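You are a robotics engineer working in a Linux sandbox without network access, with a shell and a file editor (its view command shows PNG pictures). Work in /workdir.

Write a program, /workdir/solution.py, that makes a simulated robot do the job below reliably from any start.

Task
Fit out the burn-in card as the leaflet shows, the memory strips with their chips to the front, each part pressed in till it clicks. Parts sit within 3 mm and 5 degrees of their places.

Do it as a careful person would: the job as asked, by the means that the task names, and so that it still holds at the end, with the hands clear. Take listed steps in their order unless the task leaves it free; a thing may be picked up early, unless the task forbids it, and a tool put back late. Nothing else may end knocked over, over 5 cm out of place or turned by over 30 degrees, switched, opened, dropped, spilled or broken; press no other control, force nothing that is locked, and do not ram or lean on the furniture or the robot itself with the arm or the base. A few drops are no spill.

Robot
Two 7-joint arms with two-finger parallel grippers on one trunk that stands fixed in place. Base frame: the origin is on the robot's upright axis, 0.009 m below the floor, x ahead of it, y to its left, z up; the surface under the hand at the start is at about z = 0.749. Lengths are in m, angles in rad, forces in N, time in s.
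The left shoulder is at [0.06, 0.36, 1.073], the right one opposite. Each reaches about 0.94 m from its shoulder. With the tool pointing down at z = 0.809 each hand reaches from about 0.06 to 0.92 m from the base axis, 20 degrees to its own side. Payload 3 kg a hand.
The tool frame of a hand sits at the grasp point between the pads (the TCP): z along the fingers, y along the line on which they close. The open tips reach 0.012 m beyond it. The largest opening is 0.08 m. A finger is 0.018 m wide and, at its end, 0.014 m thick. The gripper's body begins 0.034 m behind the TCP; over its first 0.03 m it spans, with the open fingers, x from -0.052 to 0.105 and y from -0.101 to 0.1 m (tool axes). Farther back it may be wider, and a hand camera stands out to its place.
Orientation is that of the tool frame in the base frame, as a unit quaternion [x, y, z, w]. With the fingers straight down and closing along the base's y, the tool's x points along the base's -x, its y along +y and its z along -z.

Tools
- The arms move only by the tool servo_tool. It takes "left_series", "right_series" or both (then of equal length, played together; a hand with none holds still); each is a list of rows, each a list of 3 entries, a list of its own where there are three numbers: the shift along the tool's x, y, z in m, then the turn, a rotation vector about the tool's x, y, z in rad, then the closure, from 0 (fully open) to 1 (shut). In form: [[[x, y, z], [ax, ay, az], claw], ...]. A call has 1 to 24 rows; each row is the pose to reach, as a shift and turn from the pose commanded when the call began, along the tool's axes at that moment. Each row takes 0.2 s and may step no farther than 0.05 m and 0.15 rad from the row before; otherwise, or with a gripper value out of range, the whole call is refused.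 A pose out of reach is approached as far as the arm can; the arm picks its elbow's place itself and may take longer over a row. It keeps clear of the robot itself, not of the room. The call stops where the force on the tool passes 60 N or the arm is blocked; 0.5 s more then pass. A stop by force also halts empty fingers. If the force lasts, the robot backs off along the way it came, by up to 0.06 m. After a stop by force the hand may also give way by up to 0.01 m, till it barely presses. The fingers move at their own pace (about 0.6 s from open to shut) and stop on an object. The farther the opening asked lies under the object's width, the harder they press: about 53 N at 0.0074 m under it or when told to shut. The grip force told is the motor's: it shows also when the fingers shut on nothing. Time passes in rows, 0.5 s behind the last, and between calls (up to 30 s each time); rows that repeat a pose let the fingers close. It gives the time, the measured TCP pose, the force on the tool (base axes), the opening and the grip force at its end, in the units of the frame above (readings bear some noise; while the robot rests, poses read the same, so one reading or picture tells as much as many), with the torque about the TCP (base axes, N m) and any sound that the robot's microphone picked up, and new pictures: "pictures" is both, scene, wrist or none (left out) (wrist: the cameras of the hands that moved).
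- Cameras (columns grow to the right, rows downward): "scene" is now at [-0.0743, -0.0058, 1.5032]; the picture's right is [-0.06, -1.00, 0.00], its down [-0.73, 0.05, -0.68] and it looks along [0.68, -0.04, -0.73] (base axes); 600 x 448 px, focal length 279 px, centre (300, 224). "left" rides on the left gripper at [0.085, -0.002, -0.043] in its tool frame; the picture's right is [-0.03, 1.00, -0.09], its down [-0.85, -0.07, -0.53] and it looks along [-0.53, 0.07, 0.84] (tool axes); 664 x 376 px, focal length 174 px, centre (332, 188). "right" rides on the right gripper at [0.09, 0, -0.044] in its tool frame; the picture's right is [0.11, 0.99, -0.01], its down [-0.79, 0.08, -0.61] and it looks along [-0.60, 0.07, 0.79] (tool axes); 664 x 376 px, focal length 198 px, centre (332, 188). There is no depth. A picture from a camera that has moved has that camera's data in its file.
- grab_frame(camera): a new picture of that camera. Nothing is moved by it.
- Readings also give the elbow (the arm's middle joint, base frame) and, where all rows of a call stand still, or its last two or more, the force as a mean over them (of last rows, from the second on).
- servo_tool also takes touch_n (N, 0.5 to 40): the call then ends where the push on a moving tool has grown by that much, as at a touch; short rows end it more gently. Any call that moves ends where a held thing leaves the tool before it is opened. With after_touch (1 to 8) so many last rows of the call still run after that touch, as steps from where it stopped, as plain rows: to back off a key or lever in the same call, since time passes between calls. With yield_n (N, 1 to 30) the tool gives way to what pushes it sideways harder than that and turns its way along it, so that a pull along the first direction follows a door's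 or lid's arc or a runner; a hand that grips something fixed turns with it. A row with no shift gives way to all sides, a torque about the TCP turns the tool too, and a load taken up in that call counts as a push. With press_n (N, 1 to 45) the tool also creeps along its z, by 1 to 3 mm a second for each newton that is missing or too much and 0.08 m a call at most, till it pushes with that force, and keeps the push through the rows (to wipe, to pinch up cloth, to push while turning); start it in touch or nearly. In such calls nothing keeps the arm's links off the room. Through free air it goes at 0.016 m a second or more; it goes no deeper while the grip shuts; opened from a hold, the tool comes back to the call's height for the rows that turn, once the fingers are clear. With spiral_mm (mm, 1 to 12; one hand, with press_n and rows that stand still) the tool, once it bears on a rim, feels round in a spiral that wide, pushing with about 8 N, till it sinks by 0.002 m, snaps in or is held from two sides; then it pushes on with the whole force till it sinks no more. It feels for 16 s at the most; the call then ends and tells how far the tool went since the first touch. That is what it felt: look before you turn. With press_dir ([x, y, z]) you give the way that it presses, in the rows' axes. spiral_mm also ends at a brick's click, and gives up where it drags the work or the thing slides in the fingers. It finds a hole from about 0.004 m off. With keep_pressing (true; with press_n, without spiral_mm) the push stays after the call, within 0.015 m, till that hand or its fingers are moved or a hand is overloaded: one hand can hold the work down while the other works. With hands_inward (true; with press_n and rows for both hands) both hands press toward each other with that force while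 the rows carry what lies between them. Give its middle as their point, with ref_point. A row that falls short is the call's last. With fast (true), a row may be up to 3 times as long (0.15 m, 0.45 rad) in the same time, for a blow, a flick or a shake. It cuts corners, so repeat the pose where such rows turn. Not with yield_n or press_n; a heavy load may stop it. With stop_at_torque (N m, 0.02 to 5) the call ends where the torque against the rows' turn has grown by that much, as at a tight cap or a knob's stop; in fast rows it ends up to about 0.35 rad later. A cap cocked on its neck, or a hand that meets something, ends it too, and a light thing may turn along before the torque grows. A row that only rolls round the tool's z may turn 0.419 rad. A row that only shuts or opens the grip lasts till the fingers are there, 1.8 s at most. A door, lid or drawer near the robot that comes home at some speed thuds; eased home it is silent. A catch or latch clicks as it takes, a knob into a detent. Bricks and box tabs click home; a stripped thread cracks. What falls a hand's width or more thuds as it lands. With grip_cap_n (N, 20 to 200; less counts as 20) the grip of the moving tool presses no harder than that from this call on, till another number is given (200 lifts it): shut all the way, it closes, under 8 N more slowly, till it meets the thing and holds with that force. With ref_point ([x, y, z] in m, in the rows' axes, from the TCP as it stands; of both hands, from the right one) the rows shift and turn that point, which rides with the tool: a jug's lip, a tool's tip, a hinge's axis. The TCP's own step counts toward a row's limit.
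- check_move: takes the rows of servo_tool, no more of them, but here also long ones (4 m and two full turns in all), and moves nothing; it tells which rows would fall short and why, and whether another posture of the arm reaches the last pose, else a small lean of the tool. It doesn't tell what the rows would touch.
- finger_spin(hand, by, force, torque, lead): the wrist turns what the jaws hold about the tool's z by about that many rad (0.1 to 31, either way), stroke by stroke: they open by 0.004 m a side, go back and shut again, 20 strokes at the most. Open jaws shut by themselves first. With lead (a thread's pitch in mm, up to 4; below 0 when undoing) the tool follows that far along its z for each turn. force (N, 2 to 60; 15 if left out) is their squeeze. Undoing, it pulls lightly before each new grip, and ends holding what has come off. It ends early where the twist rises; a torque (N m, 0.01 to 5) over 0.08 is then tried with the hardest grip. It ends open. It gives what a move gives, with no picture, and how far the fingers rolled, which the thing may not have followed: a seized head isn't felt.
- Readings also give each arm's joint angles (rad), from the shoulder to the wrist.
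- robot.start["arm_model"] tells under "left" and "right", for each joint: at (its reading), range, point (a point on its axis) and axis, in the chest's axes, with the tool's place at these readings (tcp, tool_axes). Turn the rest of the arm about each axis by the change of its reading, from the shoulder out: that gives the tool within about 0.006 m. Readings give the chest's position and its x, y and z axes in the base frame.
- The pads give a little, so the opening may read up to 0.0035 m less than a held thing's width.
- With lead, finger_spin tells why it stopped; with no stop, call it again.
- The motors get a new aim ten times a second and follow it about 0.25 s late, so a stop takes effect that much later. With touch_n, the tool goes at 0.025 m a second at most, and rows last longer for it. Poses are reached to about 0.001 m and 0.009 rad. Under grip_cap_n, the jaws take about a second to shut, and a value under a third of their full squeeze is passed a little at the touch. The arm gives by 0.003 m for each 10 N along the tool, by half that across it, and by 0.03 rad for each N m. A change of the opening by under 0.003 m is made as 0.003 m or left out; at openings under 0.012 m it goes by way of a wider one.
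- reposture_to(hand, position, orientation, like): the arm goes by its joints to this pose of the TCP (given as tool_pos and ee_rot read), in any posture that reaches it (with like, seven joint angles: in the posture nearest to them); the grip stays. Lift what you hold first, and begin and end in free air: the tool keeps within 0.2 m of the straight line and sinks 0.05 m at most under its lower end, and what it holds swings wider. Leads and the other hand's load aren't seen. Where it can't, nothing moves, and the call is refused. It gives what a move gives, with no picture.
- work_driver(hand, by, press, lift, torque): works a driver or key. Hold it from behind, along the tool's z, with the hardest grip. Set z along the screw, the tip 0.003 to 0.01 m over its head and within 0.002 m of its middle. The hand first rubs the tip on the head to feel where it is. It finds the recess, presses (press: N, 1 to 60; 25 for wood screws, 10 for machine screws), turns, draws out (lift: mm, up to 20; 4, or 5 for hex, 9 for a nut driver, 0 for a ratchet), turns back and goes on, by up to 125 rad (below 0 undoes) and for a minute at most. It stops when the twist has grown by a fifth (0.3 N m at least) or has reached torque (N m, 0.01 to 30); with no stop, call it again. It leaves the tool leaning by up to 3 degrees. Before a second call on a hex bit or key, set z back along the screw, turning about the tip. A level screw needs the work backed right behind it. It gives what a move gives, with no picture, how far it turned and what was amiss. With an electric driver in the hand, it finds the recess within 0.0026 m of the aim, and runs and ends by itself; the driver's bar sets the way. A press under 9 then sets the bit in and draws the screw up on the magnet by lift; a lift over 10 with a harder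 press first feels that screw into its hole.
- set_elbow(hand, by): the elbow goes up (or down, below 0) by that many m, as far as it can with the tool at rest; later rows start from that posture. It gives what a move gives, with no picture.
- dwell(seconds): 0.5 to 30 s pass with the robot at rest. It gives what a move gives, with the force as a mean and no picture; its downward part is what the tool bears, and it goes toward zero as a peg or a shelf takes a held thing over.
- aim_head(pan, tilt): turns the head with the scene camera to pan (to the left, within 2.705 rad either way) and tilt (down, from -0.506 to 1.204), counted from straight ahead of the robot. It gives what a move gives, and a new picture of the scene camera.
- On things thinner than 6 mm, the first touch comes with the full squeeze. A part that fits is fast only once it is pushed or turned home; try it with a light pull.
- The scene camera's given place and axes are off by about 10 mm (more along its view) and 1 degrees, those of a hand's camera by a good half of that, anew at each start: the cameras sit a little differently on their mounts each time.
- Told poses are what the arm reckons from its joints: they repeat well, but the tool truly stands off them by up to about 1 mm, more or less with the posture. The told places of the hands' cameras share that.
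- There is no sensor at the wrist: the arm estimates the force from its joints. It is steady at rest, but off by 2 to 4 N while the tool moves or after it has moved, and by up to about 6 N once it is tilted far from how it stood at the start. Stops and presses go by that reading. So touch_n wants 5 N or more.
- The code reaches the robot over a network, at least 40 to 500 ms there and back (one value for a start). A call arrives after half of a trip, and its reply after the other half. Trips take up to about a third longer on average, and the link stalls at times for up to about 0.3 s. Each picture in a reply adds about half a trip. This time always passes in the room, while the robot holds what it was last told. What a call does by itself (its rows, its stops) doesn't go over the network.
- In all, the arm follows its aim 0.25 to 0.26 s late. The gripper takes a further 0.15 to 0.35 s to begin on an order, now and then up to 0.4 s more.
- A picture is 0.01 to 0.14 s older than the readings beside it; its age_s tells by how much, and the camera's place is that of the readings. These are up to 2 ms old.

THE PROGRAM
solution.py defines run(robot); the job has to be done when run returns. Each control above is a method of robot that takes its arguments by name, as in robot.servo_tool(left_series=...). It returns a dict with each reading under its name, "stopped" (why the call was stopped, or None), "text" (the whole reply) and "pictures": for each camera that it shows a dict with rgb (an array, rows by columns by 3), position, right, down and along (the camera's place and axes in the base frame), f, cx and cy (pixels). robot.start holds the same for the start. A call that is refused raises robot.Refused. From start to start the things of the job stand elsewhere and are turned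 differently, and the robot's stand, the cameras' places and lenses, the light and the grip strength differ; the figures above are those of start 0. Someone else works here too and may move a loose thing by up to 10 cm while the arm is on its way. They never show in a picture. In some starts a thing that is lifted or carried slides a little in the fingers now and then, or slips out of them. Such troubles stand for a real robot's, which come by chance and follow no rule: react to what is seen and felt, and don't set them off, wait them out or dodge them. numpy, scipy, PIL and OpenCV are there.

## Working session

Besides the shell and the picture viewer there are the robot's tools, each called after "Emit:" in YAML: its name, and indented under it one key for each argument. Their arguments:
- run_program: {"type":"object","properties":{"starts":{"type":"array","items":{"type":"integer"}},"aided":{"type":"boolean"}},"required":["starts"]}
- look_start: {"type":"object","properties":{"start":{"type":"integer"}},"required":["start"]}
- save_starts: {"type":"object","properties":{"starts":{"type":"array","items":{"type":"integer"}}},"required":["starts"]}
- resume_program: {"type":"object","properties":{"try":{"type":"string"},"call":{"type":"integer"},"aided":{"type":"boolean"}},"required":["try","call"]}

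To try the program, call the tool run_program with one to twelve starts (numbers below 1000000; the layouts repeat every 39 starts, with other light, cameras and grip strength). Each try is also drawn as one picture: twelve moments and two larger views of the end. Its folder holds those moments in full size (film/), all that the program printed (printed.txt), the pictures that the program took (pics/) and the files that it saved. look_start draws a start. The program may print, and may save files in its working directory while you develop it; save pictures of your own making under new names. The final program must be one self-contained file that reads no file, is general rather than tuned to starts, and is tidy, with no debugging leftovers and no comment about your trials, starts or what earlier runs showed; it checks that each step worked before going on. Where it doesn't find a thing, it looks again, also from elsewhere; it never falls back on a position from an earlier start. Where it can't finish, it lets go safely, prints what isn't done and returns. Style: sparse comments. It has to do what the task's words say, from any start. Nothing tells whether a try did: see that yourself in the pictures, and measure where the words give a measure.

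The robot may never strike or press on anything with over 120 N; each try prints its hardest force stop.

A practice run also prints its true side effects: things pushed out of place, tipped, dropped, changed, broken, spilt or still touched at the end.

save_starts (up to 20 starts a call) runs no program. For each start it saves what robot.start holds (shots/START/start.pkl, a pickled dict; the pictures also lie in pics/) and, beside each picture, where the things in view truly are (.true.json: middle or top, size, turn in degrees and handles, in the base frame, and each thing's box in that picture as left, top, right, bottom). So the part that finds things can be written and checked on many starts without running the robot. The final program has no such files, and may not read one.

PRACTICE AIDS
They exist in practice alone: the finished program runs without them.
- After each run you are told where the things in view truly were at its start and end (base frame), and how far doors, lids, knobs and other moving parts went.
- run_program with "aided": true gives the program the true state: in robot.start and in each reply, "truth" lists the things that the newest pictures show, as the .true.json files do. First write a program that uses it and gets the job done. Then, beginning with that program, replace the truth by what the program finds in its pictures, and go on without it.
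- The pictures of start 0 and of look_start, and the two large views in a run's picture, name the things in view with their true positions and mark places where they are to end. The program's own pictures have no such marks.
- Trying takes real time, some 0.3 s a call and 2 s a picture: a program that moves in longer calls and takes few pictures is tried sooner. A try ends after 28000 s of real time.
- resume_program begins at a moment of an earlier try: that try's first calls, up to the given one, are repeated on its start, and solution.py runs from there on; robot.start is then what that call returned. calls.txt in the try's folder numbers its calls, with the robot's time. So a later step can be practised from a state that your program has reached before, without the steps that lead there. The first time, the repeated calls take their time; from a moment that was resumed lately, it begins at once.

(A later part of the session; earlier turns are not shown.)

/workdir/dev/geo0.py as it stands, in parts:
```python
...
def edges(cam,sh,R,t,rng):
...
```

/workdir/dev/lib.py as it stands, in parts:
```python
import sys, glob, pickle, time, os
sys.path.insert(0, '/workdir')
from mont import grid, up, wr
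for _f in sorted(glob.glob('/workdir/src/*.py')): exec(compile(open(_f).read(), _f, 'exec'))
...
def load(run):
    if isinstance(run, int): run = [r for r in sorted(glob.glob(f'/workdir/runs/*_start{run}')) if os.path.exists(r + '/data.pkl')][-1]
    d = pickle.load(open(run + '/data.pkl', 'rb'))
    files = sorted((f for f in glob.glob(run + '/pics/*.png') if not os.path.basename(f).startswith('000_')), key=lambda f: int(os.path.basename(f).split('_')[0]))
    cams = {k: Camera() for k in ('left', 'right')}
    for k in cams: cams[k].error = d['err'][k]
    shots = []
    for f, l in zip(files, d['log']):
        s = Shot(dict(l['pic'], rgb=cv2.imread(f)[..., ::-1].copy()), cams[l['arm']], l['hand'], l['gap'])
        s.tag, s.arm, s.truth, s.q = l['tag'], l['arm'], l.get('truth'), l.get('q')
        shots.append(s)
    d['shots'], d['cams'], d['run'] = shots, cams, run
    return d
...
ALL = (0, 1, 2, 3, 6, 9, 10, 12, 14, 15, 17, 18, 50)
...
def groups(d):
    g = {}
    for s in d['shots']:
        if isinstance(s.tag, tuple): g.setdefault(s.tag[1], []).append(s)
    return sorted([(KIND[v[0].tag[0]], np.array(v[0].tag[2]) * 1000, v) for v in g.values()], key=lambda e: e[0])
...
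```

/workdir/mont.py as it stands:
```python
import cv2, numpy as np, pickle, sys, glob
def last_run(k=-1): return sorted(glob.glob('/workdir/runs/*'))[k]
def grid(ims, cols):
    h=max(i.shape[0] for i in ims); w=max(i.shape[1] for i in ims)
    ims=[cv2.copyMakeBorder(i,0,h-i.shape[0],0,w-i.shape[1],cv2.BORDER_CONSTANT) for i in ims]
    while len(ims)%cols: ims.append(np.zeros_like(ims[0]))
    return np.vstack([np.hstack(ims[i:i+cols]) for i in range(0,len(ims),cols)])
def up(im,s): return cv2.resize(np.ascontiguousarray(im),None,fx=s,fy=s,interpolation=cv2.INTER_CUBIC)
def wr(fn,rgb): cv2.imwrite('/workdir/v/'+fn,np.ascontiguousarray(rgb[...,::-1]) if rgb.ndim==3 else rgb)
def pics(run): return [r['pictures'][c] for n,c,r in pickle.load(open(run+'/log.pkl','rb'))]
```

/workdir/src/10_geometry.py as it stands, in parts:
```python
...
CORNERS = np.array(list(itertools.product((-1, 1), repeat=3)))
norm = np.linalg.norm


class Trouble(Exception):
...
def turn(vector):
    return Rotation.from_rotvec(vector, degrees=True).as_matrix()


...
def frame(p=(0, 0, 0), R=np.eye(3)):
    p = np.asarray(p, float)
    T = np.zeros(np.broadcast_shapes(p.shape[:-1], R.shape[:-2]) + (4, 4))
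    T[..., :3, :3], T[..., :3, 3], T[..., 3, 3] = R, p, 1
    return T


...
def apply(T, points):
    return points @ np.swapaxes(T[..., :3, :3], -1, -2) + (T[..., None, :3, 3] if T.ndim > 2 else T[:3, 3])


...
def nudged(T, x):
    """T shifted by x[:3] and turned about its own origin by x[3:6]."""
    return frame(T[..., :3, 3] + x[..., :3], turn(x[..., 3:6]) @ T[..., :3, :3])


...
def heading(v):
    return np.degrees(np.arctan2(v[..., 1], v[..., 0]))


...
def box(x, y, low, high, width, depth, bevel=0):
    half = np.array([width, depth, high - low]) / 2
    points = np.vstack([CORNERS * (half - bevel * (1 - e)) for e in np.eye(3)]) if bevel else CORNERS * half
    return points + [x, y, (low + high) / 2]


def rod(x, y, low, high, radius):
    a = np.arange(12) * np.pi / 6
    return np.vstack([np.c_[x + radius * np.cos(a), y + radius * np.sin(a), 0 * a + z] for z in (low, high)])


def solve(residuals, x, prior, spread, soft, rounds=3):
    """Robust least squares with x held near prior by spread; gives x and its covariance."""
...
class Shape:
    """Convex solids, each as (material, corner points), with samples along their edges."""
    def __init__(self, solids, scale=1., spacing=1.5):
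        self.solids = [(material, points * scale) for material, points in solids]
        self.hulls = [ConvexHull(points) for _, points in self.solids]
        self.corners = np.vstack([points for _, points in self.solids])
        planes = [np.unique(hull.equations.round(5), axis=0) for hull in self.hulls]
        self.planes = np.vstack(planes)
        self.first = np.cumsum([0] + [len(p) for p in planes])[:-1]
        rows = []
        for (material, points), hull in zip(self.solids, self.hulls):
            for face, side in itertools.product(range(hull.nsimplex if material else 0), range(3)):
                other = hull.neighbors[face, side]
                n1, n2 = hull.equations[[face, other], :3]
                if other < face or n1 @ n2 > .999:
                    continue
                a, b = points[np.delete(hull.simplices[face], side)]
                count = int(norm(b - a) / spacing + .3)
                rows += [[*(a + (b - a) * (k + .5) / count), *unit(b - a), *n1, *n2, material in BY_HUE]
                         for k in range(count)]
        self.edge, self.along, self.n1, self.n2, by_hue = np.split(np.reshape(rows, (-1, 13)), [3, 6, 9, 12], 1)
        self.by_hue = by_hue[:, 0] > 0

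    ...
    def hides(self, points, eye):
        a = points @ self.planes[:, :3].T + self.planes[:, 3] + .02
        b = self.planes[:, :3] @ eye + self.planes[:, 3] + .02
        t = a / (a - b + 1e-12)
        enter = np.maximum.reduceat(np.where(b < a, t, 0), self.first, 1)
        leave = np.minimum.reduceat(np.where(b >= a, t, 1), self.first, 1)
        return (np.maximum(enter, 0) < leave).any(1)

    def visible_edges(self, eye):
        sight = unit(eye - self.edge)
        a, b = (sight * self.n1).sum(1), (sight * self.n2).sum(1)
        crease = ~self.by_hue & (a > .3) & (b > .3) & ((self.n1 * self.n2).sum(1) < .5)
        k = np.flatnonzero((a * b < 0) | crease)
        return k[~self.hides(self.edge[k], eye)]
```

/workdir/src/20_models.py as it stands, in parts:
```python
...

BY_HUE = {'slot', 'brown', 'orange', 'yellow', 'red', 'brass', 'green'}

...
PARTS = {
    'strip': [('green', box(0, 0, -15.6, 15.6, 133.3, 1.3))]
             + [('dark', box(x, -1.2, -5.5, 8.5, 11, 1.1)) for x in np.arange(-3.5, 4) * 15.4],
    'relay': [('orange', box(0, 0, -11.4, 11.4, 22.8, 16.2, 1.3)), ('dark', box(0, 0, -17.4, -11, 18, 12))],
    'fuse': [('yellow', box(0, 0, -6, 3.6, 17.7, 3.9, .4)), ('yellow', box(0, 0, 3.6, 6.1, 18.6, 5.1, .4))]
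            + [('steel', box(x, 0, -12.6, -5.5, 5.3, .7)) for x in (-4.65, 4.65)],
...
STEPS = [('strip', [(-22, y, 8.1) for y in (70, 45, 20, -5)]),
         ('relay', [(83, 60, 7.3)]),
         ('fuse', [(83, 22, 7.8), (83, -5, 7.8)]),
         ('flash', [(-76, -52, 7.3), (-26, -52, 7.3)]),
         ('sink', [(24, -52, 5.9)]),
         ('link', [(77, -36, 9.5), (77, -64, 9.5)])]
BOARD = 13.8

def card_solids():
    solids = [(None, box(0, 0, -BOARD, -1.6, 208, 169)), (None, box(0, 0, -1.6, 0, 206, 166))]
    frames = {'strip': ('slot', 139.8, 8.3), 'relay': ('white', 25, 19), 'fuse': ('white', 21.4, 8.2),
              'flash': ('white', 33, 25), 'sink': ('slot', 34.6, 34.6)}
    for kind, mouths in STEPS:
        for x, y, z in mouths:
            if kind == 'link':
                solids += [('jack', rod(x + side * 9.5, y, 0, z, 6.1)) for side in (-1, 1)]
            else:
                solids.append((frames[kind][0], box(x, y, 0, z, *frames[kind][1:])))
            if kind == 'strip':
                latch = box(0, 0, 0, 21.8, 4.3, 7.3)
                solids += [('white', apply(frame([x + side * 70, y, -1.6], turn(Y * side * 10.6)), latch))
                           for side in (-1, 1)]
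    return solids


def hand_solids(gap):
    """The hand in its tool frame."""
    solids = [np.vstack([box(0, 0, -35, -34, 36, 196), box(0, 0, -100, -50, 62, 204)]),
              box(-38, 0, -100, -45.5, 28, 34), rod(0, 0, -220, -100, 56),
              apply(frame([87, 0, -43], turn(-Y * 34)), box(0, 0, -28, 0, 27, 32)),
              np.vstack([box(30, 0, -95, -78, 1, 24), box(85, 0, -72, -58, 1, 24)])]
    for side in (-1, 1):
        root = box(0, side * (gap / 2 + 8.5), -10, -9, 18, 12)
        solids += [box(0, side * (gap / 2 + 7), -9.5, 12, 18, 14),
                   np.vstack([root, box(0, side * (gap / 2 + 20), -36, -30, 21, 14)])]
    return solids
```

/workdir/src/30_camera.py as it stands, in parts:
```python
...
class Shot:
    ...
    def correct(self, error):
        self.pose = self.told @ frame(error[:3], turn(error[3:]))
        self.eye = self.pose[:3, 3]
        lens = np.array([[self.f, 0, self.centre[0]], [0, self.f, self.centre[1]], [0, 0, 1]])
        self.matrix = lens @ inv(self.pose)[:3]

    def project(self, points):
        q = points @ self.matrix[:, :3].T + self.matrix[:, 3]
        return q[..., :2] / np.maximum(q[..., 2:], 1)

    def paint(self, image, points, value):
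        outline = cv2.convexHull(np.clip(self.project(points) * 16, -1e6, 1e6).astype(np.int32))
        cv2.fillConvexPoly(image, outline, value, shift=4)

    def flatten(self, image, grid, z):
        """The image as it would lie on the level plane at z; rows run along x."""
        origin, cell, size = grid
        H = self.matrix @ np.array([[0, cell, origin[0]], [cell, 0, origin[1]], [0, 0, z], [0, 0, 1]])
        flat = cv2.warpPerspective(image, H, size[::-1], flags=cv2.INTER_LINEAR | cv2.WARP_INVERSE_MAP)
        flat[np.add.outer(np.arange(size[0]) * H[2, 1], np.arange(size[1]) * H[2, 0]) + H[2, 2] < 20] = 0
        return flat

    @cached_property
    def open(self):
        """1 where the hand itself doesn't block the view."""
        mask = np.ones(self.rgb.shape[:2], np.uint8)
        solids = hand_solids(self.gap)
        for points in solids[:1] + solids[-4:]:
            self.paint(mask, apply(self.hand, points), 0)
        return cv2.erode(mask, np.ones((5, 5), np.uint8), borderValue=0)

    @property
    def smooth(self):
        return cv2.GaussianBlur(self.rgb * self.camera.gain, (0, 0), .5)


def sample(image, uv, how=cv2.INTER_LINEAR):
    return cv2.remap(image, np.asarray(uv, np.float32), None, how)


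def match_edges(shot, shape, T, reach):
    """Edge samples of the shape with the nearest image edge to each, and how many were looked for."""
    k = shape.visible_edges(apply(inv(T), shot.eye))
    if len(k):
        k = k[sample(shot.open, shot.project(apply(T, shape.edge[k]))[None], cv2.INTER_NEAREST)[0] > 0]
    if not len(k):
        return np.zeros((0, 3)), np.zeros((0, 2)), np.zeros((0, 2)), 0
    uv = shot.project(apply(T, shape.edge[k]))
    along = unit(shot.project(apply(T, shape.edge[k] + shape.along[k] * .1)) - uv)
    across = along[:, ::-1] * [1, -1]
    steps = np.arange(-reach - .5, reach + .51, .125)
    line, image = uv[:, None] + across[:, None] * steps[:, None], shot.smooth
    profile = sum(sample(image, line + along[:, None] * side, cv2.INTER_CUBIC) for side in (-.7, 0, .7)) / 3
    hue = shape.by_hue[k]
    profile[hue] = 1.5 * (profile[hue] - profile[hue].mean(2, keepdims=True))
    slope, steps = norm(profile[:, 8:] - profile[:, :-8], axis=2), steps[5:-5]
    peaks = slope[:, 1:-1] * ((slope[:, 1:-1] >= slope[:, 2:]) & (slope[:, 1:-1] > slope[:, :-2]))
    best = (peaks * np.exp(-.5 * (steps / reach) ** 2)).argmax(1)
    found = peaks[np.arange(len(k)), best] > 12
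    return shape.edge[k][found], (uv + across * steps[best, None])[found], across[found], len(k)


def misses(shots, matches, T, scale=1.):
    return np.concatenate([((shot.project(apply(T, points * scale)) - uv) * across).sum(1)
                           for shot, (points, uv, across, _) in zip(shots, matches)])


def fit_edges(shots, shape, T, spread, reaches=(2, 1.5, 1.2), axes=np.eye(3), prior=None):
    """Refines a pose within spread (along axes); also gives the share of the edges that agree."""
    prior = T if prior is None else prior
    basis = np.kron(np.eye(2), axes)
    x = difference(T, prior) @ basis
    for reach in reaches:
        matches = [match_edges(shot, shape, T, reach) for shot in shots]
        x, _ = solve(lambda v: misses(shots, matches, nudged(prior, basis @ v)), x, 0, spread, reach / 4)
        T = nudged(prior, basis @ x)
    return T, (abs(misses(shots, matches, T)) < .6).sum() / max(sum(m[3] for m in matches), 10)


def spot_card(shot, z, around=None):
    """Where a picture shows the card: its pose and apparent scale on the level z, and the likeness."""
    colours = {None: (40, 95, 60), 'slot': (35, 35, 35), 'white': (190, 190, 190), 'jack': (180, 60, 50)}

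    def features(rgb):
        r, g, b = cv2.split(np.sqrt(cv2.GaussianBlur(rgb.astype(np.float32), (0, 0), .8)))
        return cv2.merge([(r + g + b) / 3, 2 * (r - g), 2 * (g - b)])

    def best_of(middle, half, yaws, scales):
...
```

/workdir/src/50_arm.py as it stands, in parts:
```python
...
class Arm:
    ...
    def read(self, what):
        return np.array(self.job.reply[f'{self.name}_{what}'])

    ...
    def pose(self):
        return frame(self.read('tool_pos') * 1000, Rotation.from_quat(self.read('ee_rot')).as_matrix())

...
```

View /workdir/v/a.png

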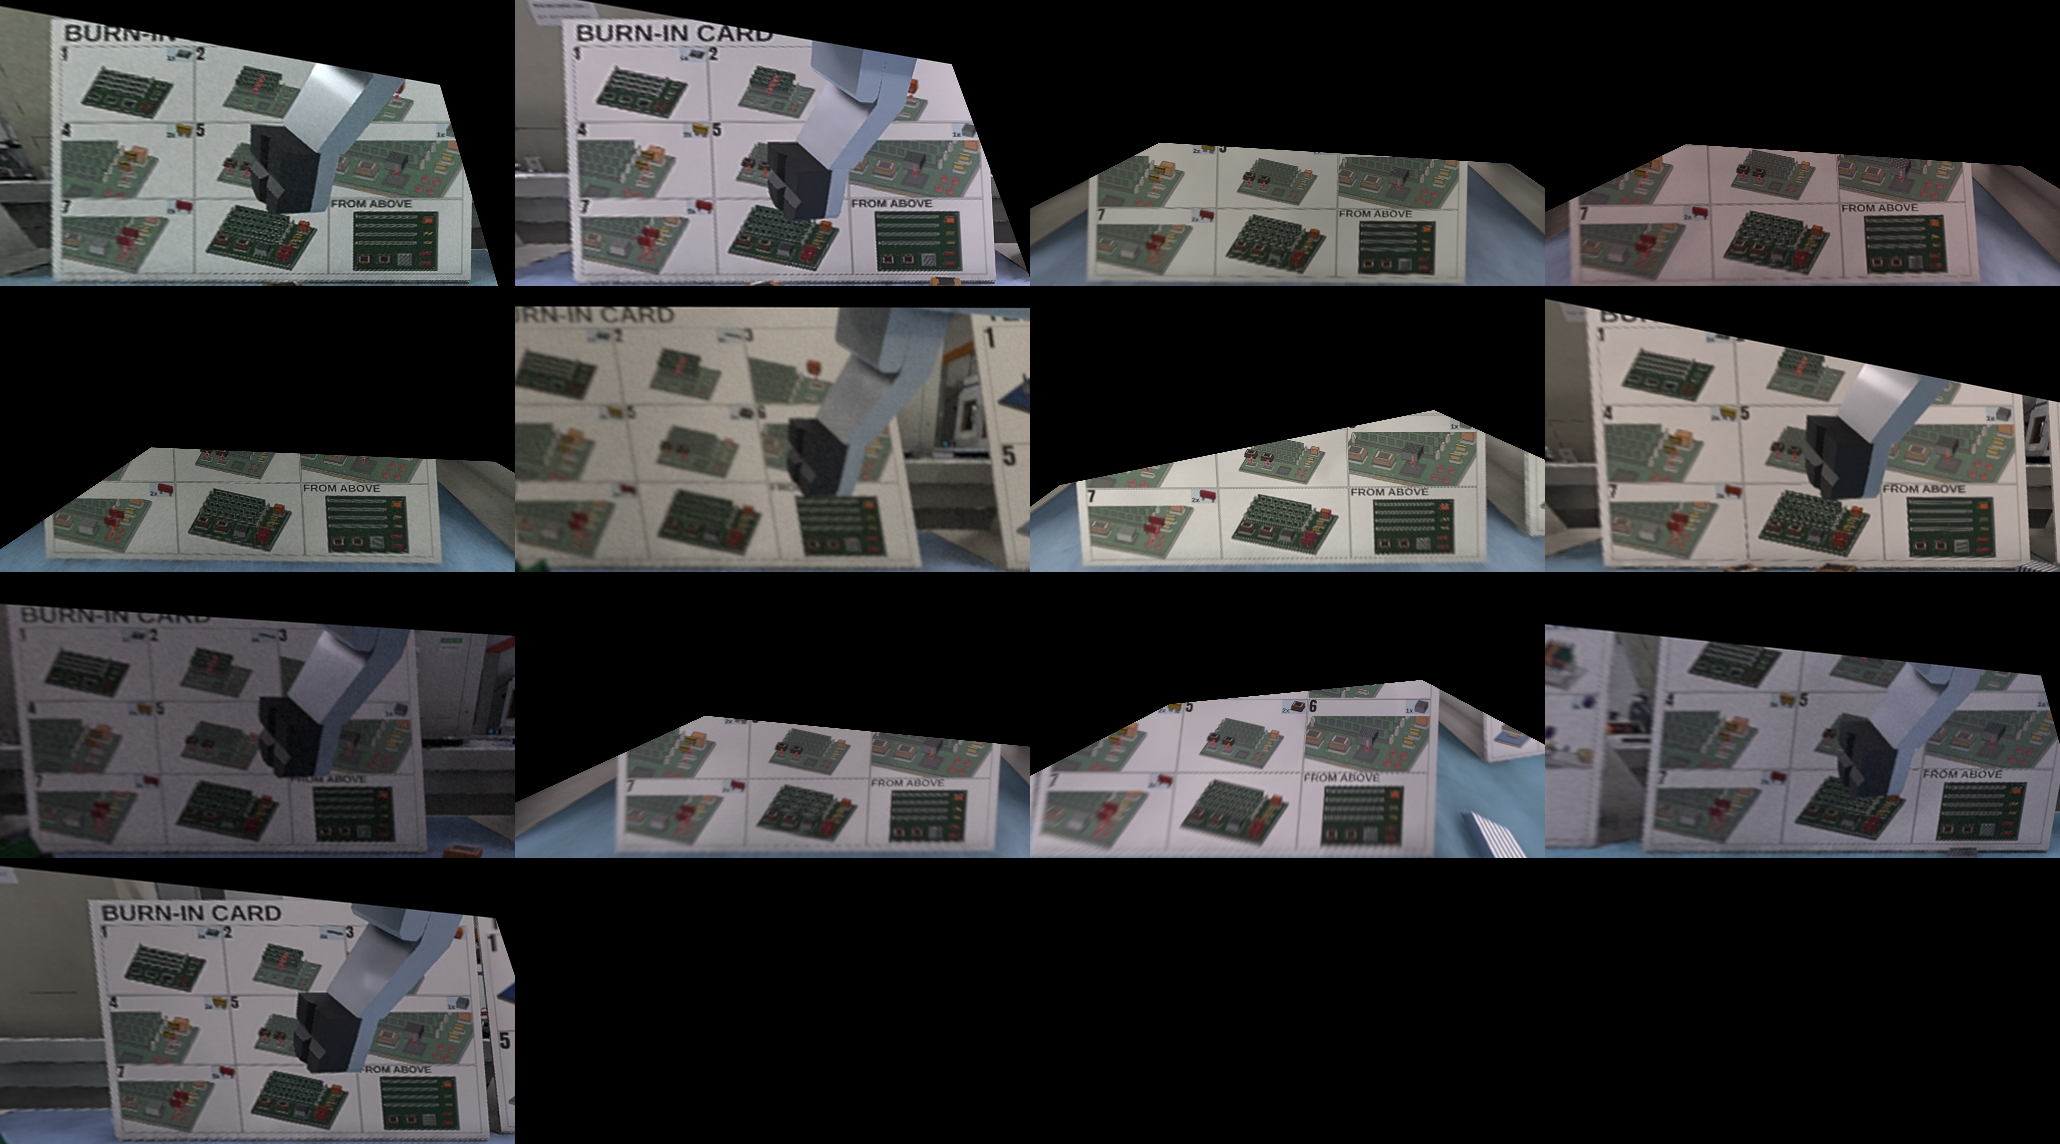

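```bash
cd /workdir && python - <<'EOF'
s=open('src/30_camera.py').read()
a=s.index("    def flatten"); b=s.index("    @cached_property\n    def open")
s=s[:a]+'''    def flatten(self, image, T, cell, half):
        """The image as it would lie on T's xy plane, half cells to each side of its origin."""
        H = self.matrix @ T @ np.array([[cell, 0, -cell * half[0]], [0, cell, -cell * half[1]], [0, 0, 0], [0, 0, 1]])
        size = 2 * int(half[0]) + 1, 2 * int(half[1]) + 1
        flat = cv2.warpPerspective(image, H, size, flags=cv2.INTER_LINEAR | cv2.WARP_INVERSE_MAP)
        flat[np.add.outer(np.arange(size[1]) * H[2, 1], np.arange(size[0]) * H[2, 0]) + H[2, 2] < 20] = 0
        return flat

'''+s[b:]
s=s.replace('''    @property
    def smooth(self):
        return cv2.GaussianBlur(self.rgb * self.camera.gain, (0, 0), .5)
''','''    @lru_cache(24)
    def smooth(self):
        return cv2.GaussianBlur(np.sqrt(self.rgb * self.camera.gain + 8) * 16, (0, 0), .6)
''').replace("shot.smooth\n","shot.smooth()\n").replace("best] > 12","best] > 6")
s=s[:s.index("def spot_card")].rstrip()+"\n"
open('src/30_camera.py','w').write(s)
s=open('src/20_models.py').read()
a=s.index("def card_solids"); b=s.index("def hand_solids")
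s=s[:a]+'''def card_solids():
    solids = [('base', box(0, 0, -BOARD, -1.6, 208, 169)), ('board', box(0, 0, -1.6, 0, 206, 166))]
    sockets = {'strip': ('slot', 139.8, 8.3, None), 'relay': ('white', 25, 19, (19, 13)),
               'fuse': ('white', 21.4, 8.2, None), 'flash': ('white', 33, 25, (27, 19)), 'sink': ('slot', 34.6, 34.6, None)}
    latch = box(0, 0, 0, 21.8, 4.3, 7.3)
    for kind, mouths in STEPS:
        for x, y, z in mouths:
            if kind == 'link':
                solids += [('jack', rod(x + side * 9.5, y, 0, z, 6.1)) for side in (-1, 1)]
                continue
            material, width, depth, hole = sockets[kind]
            solids.append((material, box(x, y, 0, z, width, depth)))
            if hole:
                solids.append(('hole', box(x, y, z, z + .01, *hole)))
            if kind == 'strip':
                solids += [('white', apply(frame([x + side * 70, y, -1.6], turn(Y * side * 10.6)), latch))
                           for side in (-1, 1)]
    return solids


'''+s[b:]
s=s.replace("BY_HUE =","""COLOURS = {'mat': (110, 145, 170), 'base': (130, 130, 135), 'board': (45, 100, 62), 'slot': (40, 40, 40), 'hole': (85, 85, 85),
           'white': (200, 200, 200), 'jack': (175, 60, 50)}
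FAINT = {'base', 'board', 'hole'}
BY_HUE =""")
open('src/20_models.py','w').write(s)
s=open('src/10_geometry.py').read()
s=s.replace("range(hull.nsimplex if material else 0)","range(0 if material in FAINT else hull.nsimplex)")
open('src/10_geometry.py','w').write(s)
EOF
cat > src/35_card.py <<'EOF'


# ---------------------------------------------------------------- finding the card

def opponent(rgb):
    r, g, b = cv2.split(np.sqrt(cv2.GaussianBlur(rgb.astype(np.float32), (0, 0), .8)))
    return cv2.merge([(r + g + b) / 3, 2 * (r - g), 2 * (g - b)])


@lru_cache
def card_drawing():
    drawing = np.full((301, 301, 3), COLOURS['mat'], np.uint8)
    for material, points in card_solids():
        outline = cv2.convexHull(((points[points[:, 2] < 10, :2] + 150) * 16).astype(np.int32))
        cv2.fillConvexPoly(drawing, outline, COLOURS[material], shift=4)
    return opponent(drawing)


def match_patch(shot, image, T, scale, middle, half, reach, cell):
    """How like the card's drawing around middle the picture gets within reach, and where."""
    half, reach = np.array(half) // cell, reach // cell
    patch = sample(card_drawing(), np.dstack(np.meshgrid(*[np.arange(-h, h + 1) * cell for h in half])) + middle + 150)
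    T = T @ frame(np.r_[middle, 7] * scale)
    flat = shot.flatten(image, T, cell * scale, half + reach)
    _, likeness, _, place = cv2.minMaxLoc(cv2.matchTemplate(flat, patch, cv2.TM_CCOEFF_NORMED))
    return likeness, apply(T, np.r_[np.subtract(place, reach), 0] * cell * scale)


def spot_card(shot, T, reach):
    """The card's apparent pose and scale within reach of T, and the likeness."""
    image = opponent(shot.rgb)
    stages = [(range(-180, 180, 6), (.88, .97, 1.06), reach)] if reach > 50 else []
    for yaws, scales, reach in stages + [((-4, -2, 0, 2, 4), np.arange(.8, 1.16, .03), 45)]:
        tries = [(T @ frame(R=turn(Z * yaw)), scale) for yaw, scale in itertools.product(yaws, scales)]
        likeness, place, T, scale = max((match_patch(shot, image, *each, (0, 0), (108, 90), reach, 3) + each
                                         for each in tries), key=lambda found: found[0])
        T = frame([*place[:2], T[2, 3]], T[:3, :3])
    return T, scale, likeness


def match_sockets(shot, T):
    """Points of the card and where the picture shows them, in the form of match_edges."""
    T, scale, _ = spot_card(shot, T, 45)
    image, middles = opponent(shot.rgb), [(-76, -52), (-26, -52), (24, -52), (77, -50), (83, 8), (83, 58)]
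    places = [match_patch(shot, image, T, scale, middle, (20, 22), 11, 1)[1] for middle in middles]
    points = np.c_[middles, np.full(6, 7)]
    return np.repeat(points, 2, 0), np.repeat(shot.project(np.array(places)), 2, 0), np.tile(np.eye(2), (6, 1)), 12


def calibrate(shots, T, scale, scale_spread):
    """Finds a camera's error and colour balance with the card's pose and scale; also gives the share of agreeing edges."""
    def residuals(x):
        for k, shot in enumerate(shots):
            shot.correct(x[7:13] + np.r_[x[13 + 3 * k:16 + 3 * k], 0, 0, 0])
        return misses(shots, matches, nudged(T, x), x[6] / 100)

    def card_at(x):
        return nudged(T, x) @ np.diag([x[6] / 100] * 3 + [1])

    card, camera = Shape(card_solids(), spacing=2), shots[0].camera
    x = prior = np.r_[np.zeros(6), scale * 100, np.zeros(6 + 3 * len(shots))]
    spread = [30, 30, 30, .001, .001, 10, scale_spread, 10, 10, 10, 1, 1, 1] + [.1] * 3 * len(shots)
    matches = [match_sockets(shot, T) for shot in shots]
    for soft in (20, 4, 2, 1):
        x, _ = solve(residuals, x, prior, spread, soft)
    residuals(x)
    rims = apply(card_at(x), np.array([(u, v, 7.3) for u in (-84, -76, -68, -34, -26, -18) for v in (-63, -41)]))
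    white = np.median(np.vstack([sample(shot.rgb, shot.project(rims)[None])[0] for shot in shots]), 0)
    camera.gain = (200 / np.maximum(white, 40)).astype(np.float32)
    for reach in (3, 2, 1.5, 1.2, 1.2):
        residuals(x)
        matches = [match_edges(shot, card, card_at(x), reach) for shot in shots]
        x, _ = solve(residuals, x, prior, spread, reach / 4)
    camera.error = x[7:13]
    return nudged(T, x), x[6] / 100, agreement(residuals(x), matches)
EOF
python - <<'EOF'
s=open('/workdir/src/30_camera.py').read()
s=s.replace('''def fit_edges''','''def agreement(errors, matches):
    return (abs(errors) < .6).sum() / max(sum(match[3] for match in matches), 10)


def fit_edges''').replace("(abs(misses(shots, matches, T)) < .6).sum() / max(sum(m[3] for m in matches), 10)","agreement(misses(shots, matches, T), matches)")
open('/workdir/src/30_camera.py','w').write(s)
EOF
cat > dev/recal.py <<'EOF'
from lib import *
from multiprocessing import Pool
def one(st):
    cv2.setNumThreads(1)
    d=load(st); out=''; cal={}
    tr=[t for t in d['things'] if t['name']=='burn-in card'][0]
    for arm in ('right','left'):
        S=[s for s in d['shots'] if s.arm==arm]
        for s in S: s.correct(np.zeros(6))
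        t0=time.time()
        first=[s for s in S if s.tag=='high'][-1 if arm=='right' else 0]
        T,sc,l=spot_card(first,frame([650,0,755]),330)
        T,sc,share=calibrate([s for s in S if s.tag=='cal'],T,.97,5)
        cal[arm]=(T,sc,d['cams'][arm].error,d['cams'][arm].gain)
        out+=f"{st:2d} {arm:5s} like {l:.2f} d {T[:3,3]-np.r_[tr['centre'][:2],tr['foot_top_z'][0]]*1000-Z*BOARD*sc} yaw {heading(T[:3,0])-tr['yaw']:.2f} sc {sc:.4f} {tr['size'][0]/.21:.3f} share {share:.2f} gain {d['cams'][arm].gain} t {time.time()-t0:.1f}\n"
    pickle.dump(cal,open(d['run']+'/cal.pkl','wb'))
    return out
if __name__=='__main__': print(''.join(Pool(2).map(one,ALL)))
EOF
cd dev && export OMP_NUM_THREADS=1 OPENBLAS_NUM_THREADS=1 && python recal.py
```

```text
 0 right like 0.72 d [0.41 0.88 0.81] yaw 0.24 sc 0.9945 0.990 share 0.71 gain [1.27 1.22 1.26] t 4.4
 0 left  like 0.70 d [0.15 1.48 0.57] yaw 0.25 sc 0.9966 0.990 share 0.71 gain [1.17 1.15 1.14] t 4.6
 1 right like 0.72 d [-0.28  0.97  0.42] yaw 0.28 sc 0.9943 0.986 share 0.66 gain [1.11 1.13 1.1 ] t 4.4
 1 left  like 0.72 d [-0.73  1.69  0.42] yaw 0.61 sc 0.9928 0.986 share 0.63 gain [1.17 1.11 1.18] t 4.6
 2 right like 0.66 d [0.77 0.96 1.26] yaw -0.51 sc 0.9466 0.938 share 0.61 gain [1.19 1.2  1.27] t 4.7
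 2 left  like 0.61 d [-0.5  -0.22  1.18] yaw -0.32 sc 0.9436 0.938 share 0.53 gain [1.12 1.17 1.26] t 4.5
 3 right like 0.70 d [0.29 1.79 0.76] yaw -0.26 sc 0.9412 0.938 share 0.63 gain [1.3  1.43 1.44] t 4.7
 3 left  like 0.66 d [0.76 1.36 0.64] yaw 0.11 sc 0.9441 0.938 share 0.64 gain [1.35 1.41 1.37] t 4.7
 6 right like 0.67 d [-0.43  0.69  0.4 ] yaw -0.39 sc 0.9873 0.981 share 0.64 gain [1.2  1.17 1.22] t 4.4
 6 left  like 0.63 d [-0.32  0.97  0.7 ] yaw -0.27 sc 0.9879 0.981 share 0.67 gain [1.15 1.16 1.16] t 4.8
 9 right like 0.61 d [0.46 1.49 1.95] yaw 0.50 sc 1.0020 0.990 share 0.53 gain [1.37 1.42 1.52] t 4.7
 9 left  like 0.61 d [0.27 1.3  0.71] yaw 0.55 sc 1.0019 0.990 share 0.61 gain [1.45 1.52 1.55] t 4.8
10 right like 0.63 d [-0.78  0.98  1.28] yaw 0.40 sc 1.0015 0.995 share 0.63 gain [1.21 1.22 1.27] t 4.6
10 left  like 0.69 d [ 0.45 -0.15  1.09] yaw 0.50 sc 1.0056 0.995 share 0.59 gain [1.37 1.35 1.43] t 3.5
12 right like 0.70 d [-0.04  0.78 -0.33] yaw -0.42 sc 1.0017 0.995 share 0.63 gain [1.26 1.32 1.39] t 4.7
12 left  like 0.70 d [-0.01  1.39  0.33] yaw -0.23 sc 1.0021 0.995 share 0.64 gain [1.42 1.44 1.53] t 4.7
14 right like 0.67 d [-0.26  1.26 -0.27] yaw 0.33 sc 1.0041 0.995 share 0.63 gain [2.05 2.13 2.02] t 5.1
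14 left  like 0.71 d [-0.22  1.62 -0.4 ] yaw 0.32 sc 0.9990 0.995 share 0.69 gain [1.27 1.27 1.32] t 5.1
15 right like 0.59 d [-0.03  1.95 -0.2 ] yaw -0.88 sc 0.9903 0.986 share 0.53 gain [1.33 1.36 1.34] t 5.7
15 left  like 0.46 d [0.49 1.41 0.24] yaw -0.24 sc 0.9972 0.986 share 0.59 gain [1.31 1.29 1.33] t 4.7
17 right like 0.68 d [0.21 1.46 0.98] yaw 0.34 sc 0.9790 0.976 share 0.59 gain [1.16 1.2  1.17] t 4.5
17 left  like 0.69 d [0.55 1.51 0.44] yaw 0.55 sc 0.9823 0.976 share 0.61 gain [1.32 1.35 1.4 ] t 4.8
18 right like 0.65 d [0.07 0.97 0.74] yaw -0.40 sc 0.9593 0.952 share 0.61 gain [1.27 1.29 1.23] t 5.7
18 left  like 0.62 d [ 0.39  2.01 -0.2 ] yaw -0.25 sc 0.9522 0.952 share 0.62 gain [1.09 1.13 1.17] t 4.3
50 right like 0.65 d [-1.08  1.44  0.04] yaw -0.10 sc 1.0043 1.000 share 0.67 gain [1.51 1.54 1.52] t 4.6
50 left  like 0.66 d [-0.42  0.75  0.78] yaw -0.05 sc 1.0066 1.000 share 0.67 gain [1.5  1.48 1.46] t 4.7
```

```bash
cd /workdir && python - <<'EOF'
s=open('dev/lib.py').read()
s=s.replace("    shots = []\n","""    if os.path.exists(run + '/cal.pkl'):
        d['cal'] = pickle.load(open(run + '/cal.pkl', 'rb'))
        for k in cams: cams[k].error, cams[k].gain = d['cal'][k][2:]
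        d['card'], d['scale'] = d['cal']['right'][0], (d['cal']['right'][1] + d['cal']['left'][1]) / 2
    d['table'] = d['card'][2, 3] - BOARD * d['scale']
    shots = []
""",1).replace("import sys, glob, pickle, time, os\n","import sys, glob, pickle, time, os\nos.environ['OMP_NUM_THREADS'] = os.environ['OPENBLAS_NUM_THREADS'] = '1'\n")
s+='''cv2.setNumThreads(1)
def pmap(f, xs):
    from multiprocessing import Pool
    return Pool(2).map(f, xs, 1)
'''
open('dev/lib.py','w').write(s)
s=open('src/20_models.py').read()
s=s.replace("""'jack': (175, 60, 50)}""","""'jack': (175, 60, 50), 'orange': (220, 115, 42), 'brown': (175, 100, 52),
           'yellow': (220, 178, 35), 'red': (210, 48, 45), 'brass': (210, 170, 65), 'navy': (30, 55, 120),
           'dark': (52, 52, 54), 'green': (35, 105, 58), 'steel': (150, 150, 150), 'alloy': (150, 150, 150)}
METALS = {'steel', 'alloy', 'brass'}""")
open('src/20_models.py','w').write(s)
s=open('src/10_geometry.py').read()
s+='''
    @cached_property
    def aspects(self):
        """Samples of the faces and of the edges, and the area or length that each stands for from each of SIGHTS."""
        random, points, areas, materials = np.random.default_rng(0), [], [], []
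        density = 2500 / sum(hull.area for hull in self.hulls)
        for (material, corners), hull in zip(self.solids, self.hulls):
            for (a, b, c), plane in zip(corners[hull.simplices], hull.equations):
                area = norm(np.cross(b - a, c - a)) / 2
                count = int(area * density) + 1
                points += list(random.dirichlet([1, 1, 1], count) @ [a, b, c])
                areas += [plane[:3] * area / count] * count
                materials += [self.materials.index(material)] * count
        points, materials = np.array(points), np.array(materials)
        seen = np.maximum(SIGHTS @ np.transpose(areas), 0) * [~self.hides(points, sight * 500) for sight in SIGHTS]
        faces, face_weights = thin_out(np.c_[points, materials * 1e3], seen, 150)
        seen = np.array([np.bincount(self.visible_edges(sight * 500), minlength=len(self.edge)) for sight in SIGHTS])
        edges, edge_weights = thin_out(np.c_[self.edge, abs(self.along) * 1e3], seen * self.spacing, 110)
        return points[faces], materials[faces], face_weights, self.edge[edges], self.along[edges], edge_weights


def thin_out(points, weights, count):
    """Evenly spread picks among the points, each with the weights of the points nearest to it."""
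    used = weights.astype(bool).mean(0) > .03
    picks, distance, owner = [], np.where(used, np.inf, 0), np.zeros(len(points), int)
    while len(picks) < count and distance.any():
        picks.append(distance.argmax())
        away = norm(points - points[picks[-1]], axis=1)
        owner[away < distance] = len(picks) - 1
        distance = np.minimum(distance, away)
    return picks, ((weights * used) @ np.eye(len(picks))[owner]).astype(np.float32)
'''
s=s.replace("        self.hulls =","        self.materials, self.spacing = sorted({material for material, _ in solids}), spacing\n        self.hulls =")
s=s.replace("norm = np.linalg.norm\n","norm = np.linalg.norm\nSIGHTS = np.array([v / norm(v) for v in itertools.product(range(-3, 4), repeat=3) if max(np.abs(v)) == 3])\n")
open('src/10_geometry.py','w').write(s)
EOF
cat > src/40_parts.py <<'EOF'


# ---------------------------------------------------------------- finding the parts

TONES = (40, 44, 24)
FACES_UP = turn([[0, 0, 0], [90, 0, 0], [0, 90, 0], [180, 0, 0], [-90, 0, 0], [0, -90, 0]])


def tone_of(rgb):
    r, g, b = np.moveaxis(np.log(rgb + 14), -1, 0)
    bins = (r - g + 1.2) / .08, (g - b + 1.3) / .08, (np.log(rgb.mean(-1) + 14) - 2.6) / .14
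    return np.ravel_multi_index([k.astype(int) for k in bins], TONES, mode='clip')


def tone_shares(tones):
    counts = np.bincount(tones.ravel(), minlength=np.prod(TONES)).reshape(TONES) / max(tones.size, 1)
    return ndimage.gaussian_filter(counts, .7).ravel().astype(np.float32)


@lru_cache
def tones_of(material):
    """How often a material shows each tone under varied dye, shade and glare."""
    random, count, colour = np.random.default_rng(0), 200000, np.array(COLOURS[material])
    dye = np.exp(random.normal(0, .11 if np.ptp(colour) > 20 else .04, (count, 3)))
    shade = np.exp(random.uniform(*((-1.7, .6) if material in METALS else (-1.2, .2)), (count, 1)))
    glare = random.exponential(40 if colour.max() > 150 else 15, (count, 1))
    return tone_shares(tone_of(np.minimum(np.hypot(colour * dye * shade, glare), 300)))


def colour_odds(shot, materials, known, window=np.s_[:, :]):
    """Log odds that each pixel shows each material, and neither the surroundings nor one of the known solids."""
    tones = tone_of(np.maximum((shot.smooth()[window] / 16) ** 2 - 8, 0))
    usual = tone_shares(tones[shot.open[window] > 0])[tones] + 2e-5
    for material in {material for material, _ in known} - METALS:
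        cover = np.zeros_like(shot.open)
        for points in (points for other, points in known if other == material):
            shot.paint(cover, points, 1)
        usual += cv2.dilate(cover, None)[window] * tones_of(material)[tones]
    odds = [np.log(np.clip(tones_of(material)[tones] / usual, .7 if material in METALS else .1, 10)) for material in materials]
    return np.array(odds) * shot.open[window]


def edge_field(image):
    """The strength (up to 1) and doubled direction of the edge at each pixel."""
    dx, dy = cv2.Sobel(image, -1, 1, 0), cv2.Sobel(image, -1, 0, 1)
    xx, xy, yy = (dx * dx).sum(2), (dx * dy).sum(2), (dy * dy).sum(2)
    return np.dstack([yy - xx, -2 * xy]) / (xx + yy + 3000)[..., None]


class Evidence:
    """Rates poses of a shape near a place by colours and edges."""

    def __init__(self, shots, shape, place, known):
        self.shape, self.views = shape, []
        radius = norm(shape.corners, axis=1).max() + 45
        for shot in shots:
            if not shot.sees(place[None])[0]:
                continue
            outline = shot.project(place + CORNERS * [radius, radius, 25])
            low, high = np.clip([outline.min(0), outline.max(0)], 0, shot.open.shape[::-1]).astype(int)
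            window = np.s_[low[1]:high[1], low[0]:high[0]]
            odds = colour_odds(shot, shape.materials, known, window)
            field = edge_field(shot.smooth()[window]) * shot.open[window][..., None]
            matrix = shot.matrix - np.outer([*low, 0], shot.matrix[2])
            self.views.append((shot.eye, matrix, odds, field))

    @lru_cache(4)
    def blurred(self, blur):
        return [(cv2.GaussianBlur(np.vstack(odds), (0, 0), blur), cv2.GaussianBlur(field, (0, 0), blur))
                for _, _, odds, field in self.views]

    def rate(self, poses, blur):
        """The summed colour odds and the length of the edges found, as means over the views."""
        faces, materials, areas, edges, along, lengths = self.shape.aspects
        points = np.c_[np.vstack([faces, edges, along]), np.arange(len(faces) + 2 * len(edges)) < len(faces) + len(edges)]
        colours = outlines = np.zeros(len(poses))
        for (eye, matrix, odds, _), (stack, field) in zip(self.views, self.blurred(blur)):
            sight = (np.einsum('ni,nij->nj', eye - poses[:, :3, 3], poses[:, :3, :3]) @ SIGHTS.T).argmax(1)
            q = np.swapaxes(matrix @ poses, 0, 1).astype(np.float32) @ points.T.astype(np.float32)
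            f, e, a = np.split(q, [len(faces), len(faces) + len(edges)], 2)
            rows = np.clip(f[1] / f[2], 0, odds.shape[1] - 1) + (materials * odds.shape[1]).astype(np.float32)
            colours = colours + (cv2.remap(stack, f[0] / f[2], rows, cv2.INTER_LINEAR) * areas[sight]).sum(1)
            uv = e[:2] / e[2]
            du, dv = a[:2] - uv * a[2]
            c, s = cv2.split(cv2.remap(field, *uv, cv2.INTER_LINEAR))
            found = (c * (du * du - dv * dv) + 2 * s * du * dv) / (du * du + dv * dv + 1)
            outlines = outlines + ((found - .15) * lengths[sight]).sum(1)
        return np.array([colours, outlines]) / max(len(self.views), 1)


def search_poses(evidence, seeds, table, spread):
    """Climbs from the seeds, dropping the worse ones; gives the best distinct poses."""
    random, size = np.random.default_rng(0), np.ptp(evidence.shape.corners, axis=0)
    steps = np.r_[1, 1, 1, 130 / np.sqrt(size @ size - size ** 2)]
    corners = evidence.shape.corners[ConvexHull(evidence.shape.corners).vertices]
    for keep, children, strides, blur in ((60, 6, (spread, spread / 2, 2, 2), 2), (24, 14, (2, 2, 1.5, 1.5), 1.4),
                                          (8, 24, (1.2, 1, .8, .6, .4, .3), .7)):
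        for stride in strides:
            moves = random.normal(0, 1, (len(seeds), children, 6)) * steps * stride
            moves[:, 0] = 0
            tries = nudged(np.repeat(seeds, children, 0), moves.reshape(-1, 6))
            sunk = np.maximum(table - 1.5 - (tries[:, 2, :3] @ corners.T).min(1) - tries[:, 2, 3], 0)
            scores = ([1, EDGE] @ evidence.rate(tries, blur) - 40 * sunk).reshape(len(seeds), children)
            seeds = tries[np.arange(len(seeds)) * children + scores.argmax(1)]
        ranked, kept = seeds[np.argsort(-scores.max(1))], []
        while len(ranked) and len(kept) < keep:
            kept.append(ranked[0])
            alike = (ranked[:, :3, 2] @ ranked[0, :3, 2] > .96) & (abs(ranked[:, :3, 0] @ ranked[0, :3, 0]) > .96)
            ranked = ranked[~alike | (norm(ranked[:, :3, 3] - ranked[0, :3, 3], axis=1) > 2.5)]
        seeds = np.array(kept)
    return seeds


EDGE = 8
EOF
python - <<'EOF'
s=open('/workdir/src/30_camera.py').read()
s=s.replace('''    def paint(self''','''    def sees(self, points):
        ahead = (points - self.eye) @ self.pose[:3, 2] > 20
        return ahead & (sample(self.open, self.project(points)[None], cv2.INTER_NEAREST)[0] > 0)

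    def paint(self''').replace("k = k[sample(shot.open, shot.project(apply(T, shape.edge[k]))[None], cv2.INTER_NEAREST)[0] > 0]","k = k[shot.sees(apply(T, shape.edge[k]))]")
s=s.replace('''        outline = cv2.convexHull(np.clip(self.project(points) * 16, -1e6, 1e6).astype(np.int32))
        cv2.fillConvexPoly(image, outline, value, shift=4)
''','''        if ((points - self.eye) @ self.pose[:3, 2]).max() > 20:
            outline = cv2.convexHull(np.clip(self.project(points) * 16, -3e5, 3e5).astype(np.int32))
            cv2.fillConvexPoly(image, outline, value, shift=4)
''')
open('/workdir/src/30_camera.py','w').write(s)
EOF
cat > dev/ps.py <<'EOF'
from lib import *
def one(st):
    d=load(st); out=[]
    known=[(m,apply(d['card'],p*d['scale'])) for m,p in card_solids()]
    shapes={k:Shape(v,d['scale'],1.2) for k,v in PARTS.items()}
    rnd=np.random.default_rng(st)
    for kind,p,S in groups(d):
        if kind=='holder': continue
        sh=shapes[kind]; sh.aspects
        t0=time.time(); p0=p+rnd.normal(0,2.5,3)
        ev=Evidence(S[::2],sh,p0,known)
        seeds=frame(p0,np.array([turn(Z*y)@F for F in FACES_UP for y in range(0,360,15)]))
        P=search_poses(ev,seeds,d['table'],4); t1=time.time()
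        F=[fit_edges(S,sh,T,[2,2,2,8,8,8]) for T in P[:4]]
        R=ev.rate(np.array([f[0] for f in F]),.5); sc=np.array([1,EDGE])@R; k=sc.argmax(); T=F[k][0]
        other=[sc[j] for j in range(len(F)) if F[j][0][:3,2]@T[:3,2]<.9 or abs(F[j][0][:3,0]@T[:3,0])<.9]
        c=apply(T,(sh.corners.min(0)+sh.corners.max(0))/2)
        tr=d['things'][S[0].tag[1]]
        out.append((kind,st,f"{st:2d} {kind:5s} d {(c-p).round(1)} tilt {np.degrees(np.arccos(T[2,2])):.1f}/{tr['tilt']} roll {np.degrees(np.arcsin(T[2,0])):.1f} yaw {(heading(T[:3,0])-tr['yaw']+90)%180-90:.1f} share {F[k][1]:.2f} rate {R[:,k].round()} k{k} 2nd {max(other+[0])/sc[k]:.2f} t {t1-t0:.1f} {time.time()-t1:.1f}",T,S[0].tag[1]))
    return out
if __name__=='__main__':
    res=sum(pmap(one,ALL),[]); res.sort(key=lambda r:r[:2]); pickle.dump(res,open('fits.pkl','wb'))
    for r in res: print(r[2])
EOF
cd dev && time python ps.py | sed -E 's/  +/ /g; s/ t [0-9. ]+$//' | awk '{print}' > /tmp/o.txt; awk 'NR%3==0' /tmp/o.txt
```

```text
 1 flash d [ 0.3 -0.3 0.5] tilt 0.7/0 roll -0.7 yaw 0.7 share 0.82 rate [860. 172.] k0 2nd 0.38
 2 flash d [ 0.7 -0.5 1.4] tilt 0.9/0 roll 0.8 yaw 0.1 share 0.76 rate [1002. 144.] k0 2nd 0.00
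 6 flash d [-0.5 -0.2 0.5] tilt 0.2/0 roll -0.1 yaw 0.0 share 0.80 rate [1001. 159.] k0 2nd 0.33
10 flash d [0.1 0.5 1.9] tilt 0.9/0 roll 0.1 yaw -0.3 share 0.78 rate [987. 179.] k0 2nd 0.00
12 flash d [0. 0.3 0.5] tilt 0.5/0 roll -0.4 yaw -0.1 share 0.74 rate [657. 164.] k0 2nd 0.00
15 flash d [0.1 0.7 0.3] tilt 0.2/0 roll 0.2 yaw -0.8 share 0.70 rate [552. 136.] k0 2nd 0.44
18 flash d [ 0.3 -0.6 1.3] tilt 0.2/0 roll -0.1 yaw 0.3 share 0.77 rate [840. 173.] k0 2nd 0.54
50 flash d [14.4 5. 14.9] tilt 59.2/0 roll 58.8 yaw 53.4 share 0.07 rate [-1788. -25.] k0 2nd -0.00
 1 fuse d [-0. 0.1 0.4] tilt 85.8/87 roll 1.8 yaw 0.1 share 0.78 rate [328. 40.] k0 2nd 0.62
 2 fuse d [0.6 0.5 1. ] tilt 83.8/87 roll -0.8 yaw -0.5 share 0.74 rate [334. 33.] k0 2nd 0.72
 6 fuse d [-0.1 0.2 -0.5] tilt 106.7/103 roll 26.9 yaw -1.0 share 0.57 rate [75. 33.] k0 2nd 0.75
10 fuse d [0.1 0.4 0.6] tilt 107.9/102 roll -15.8 yaw -0.5 share 0.67 rate [81. 33.] k0 2nd 0.60
12 fuse d [-0.1 0.5 -0.2] tilt 84.4/87 roll -0.7 yaw 0.4 share 0.77 rate [273. 38.] k0 2nd 0.59
15 fuse d [ 0.2 0.4 -0.2] tilt 77.7/87 roll 1.0 yaw -0.2 share 0.63 rate [206. 27.] k1 2nd 0.65
17 fuse d [-0.1 0.3 0.9] tilt 86.2/87 roll -1.2 yaw -1.0 share 0.72 rate [314. 30.] k0 2nd 0.85
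50 fuse d [-0.1 0.7 -0. ] tilt 83.5/87 roll 1.4 yaw 0.5 share 0.70 rate [84. 37.] k0 2nd 0.60
 1 link d [ 0.5 0.4 -0.4] tilt 90.6/90 roll 0.8 yaw -0.0 share 0.86 rate [657. 68.] k0 2nd 0.63
 2 link d [ 0.3 0.3 -0. ] tilt 90.9/90 roll -1.2 yaw -0.4 share 0.83 rate [-803. 58.] k0 2nd -0.00
 6 link d [ 0.4 -0.8 -0.4] tilt 89.7/90 roll -0.0 yaw -0.1 share 0.75 rate [-611. 69.] k0 2nd -0.00
10 link d [-0.3 0.5 0.9] tilt 92.1/90 roll 1.3 yaw -0.2 share 0.84 rate [-792. 67.] k0 2nd -0.00
12 link d [-0.4 -0.1 -0.1] tilt 90.4/90 roll -0.5 yaw -0.5 share 0.88 rate [607. 69.] k0 2nd 0.59
15 link d [-1. 0.5 -0.1] tilt 91.7/90 roll 1.3 yaw 0.4 share 0.68 rate [-401. 64.] k0 2nd 0.00
17 link d [-0.2 0.6 1.2] tilt 91.1/90 roll -1.1 yaw -0.7 share 0.80 rate [434. 63.] k0 2nd 0.55
50 link d [-0.5 0.5 0. ] tilt 128.3/126 roll -1.7 yaw 0.3 share 0.88 rate [155. 61.] k0 2nd 0.56
 1 relay d [ 0.1 0. -0.2] tilt 97.4/97 roll 12.1 yaw -0.3 share 0.83 rate [188. 83.] k0 2nd 0.63
 6 relay d [-0.4 -0.7 0.3] tilt 89.9/90 roll -1.2 yaw 0.1 share 0.72 rate [470. 88.] k0 2nd 0.63
12 relay d [-0.2 0.1 -0.4] tilt 87.7/90 roll -0.1 yaw 0.3 share 0.80 rate [514. 84.] k0 2nd 0.40
17 relay d [-0.2 -0.1 -0.5] tilt 87.6/90 roll 0.2 yaw -0.3 share 0.71 rate [269. 84.] k0 2nd 0.46
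 0 sink d [ 1.7 -0.1 -0.1] tilt 8.4/0 roll -8.2 yaw 4.2 share 0.44 rate [418. 286.] k0 2nd 0.00
 3 sink d [ 0.4 1.1 -0.2] tilt 0.1/0 roll 0.1 yaw -0.1 share 0.80 rate [ 74. 258.] k0 2nd 0.00
10 sink d [ 0.1 -1.2 -0.2] tilt 7.9/0 roll -0.2 yaw -1.5 share 0.48 rate [129. 297.] k0 2nd 0.00
15 sink d [-1.2 -0.1 -0. ] tilt 0.5/0 roll -0.4 yaw 4.8 share 0.47 rate [ 39. 198.] k0 2nd 0.00
50 sink d [-0.7 0.5 -0.3] tilt 0.5/0 roll -0.1 yaw 0.4 share 0.82 rate [115. 311.] k0 2nd 0.00
real	0m41.058s
user	1m11.807s
sys	0m1.056s
```

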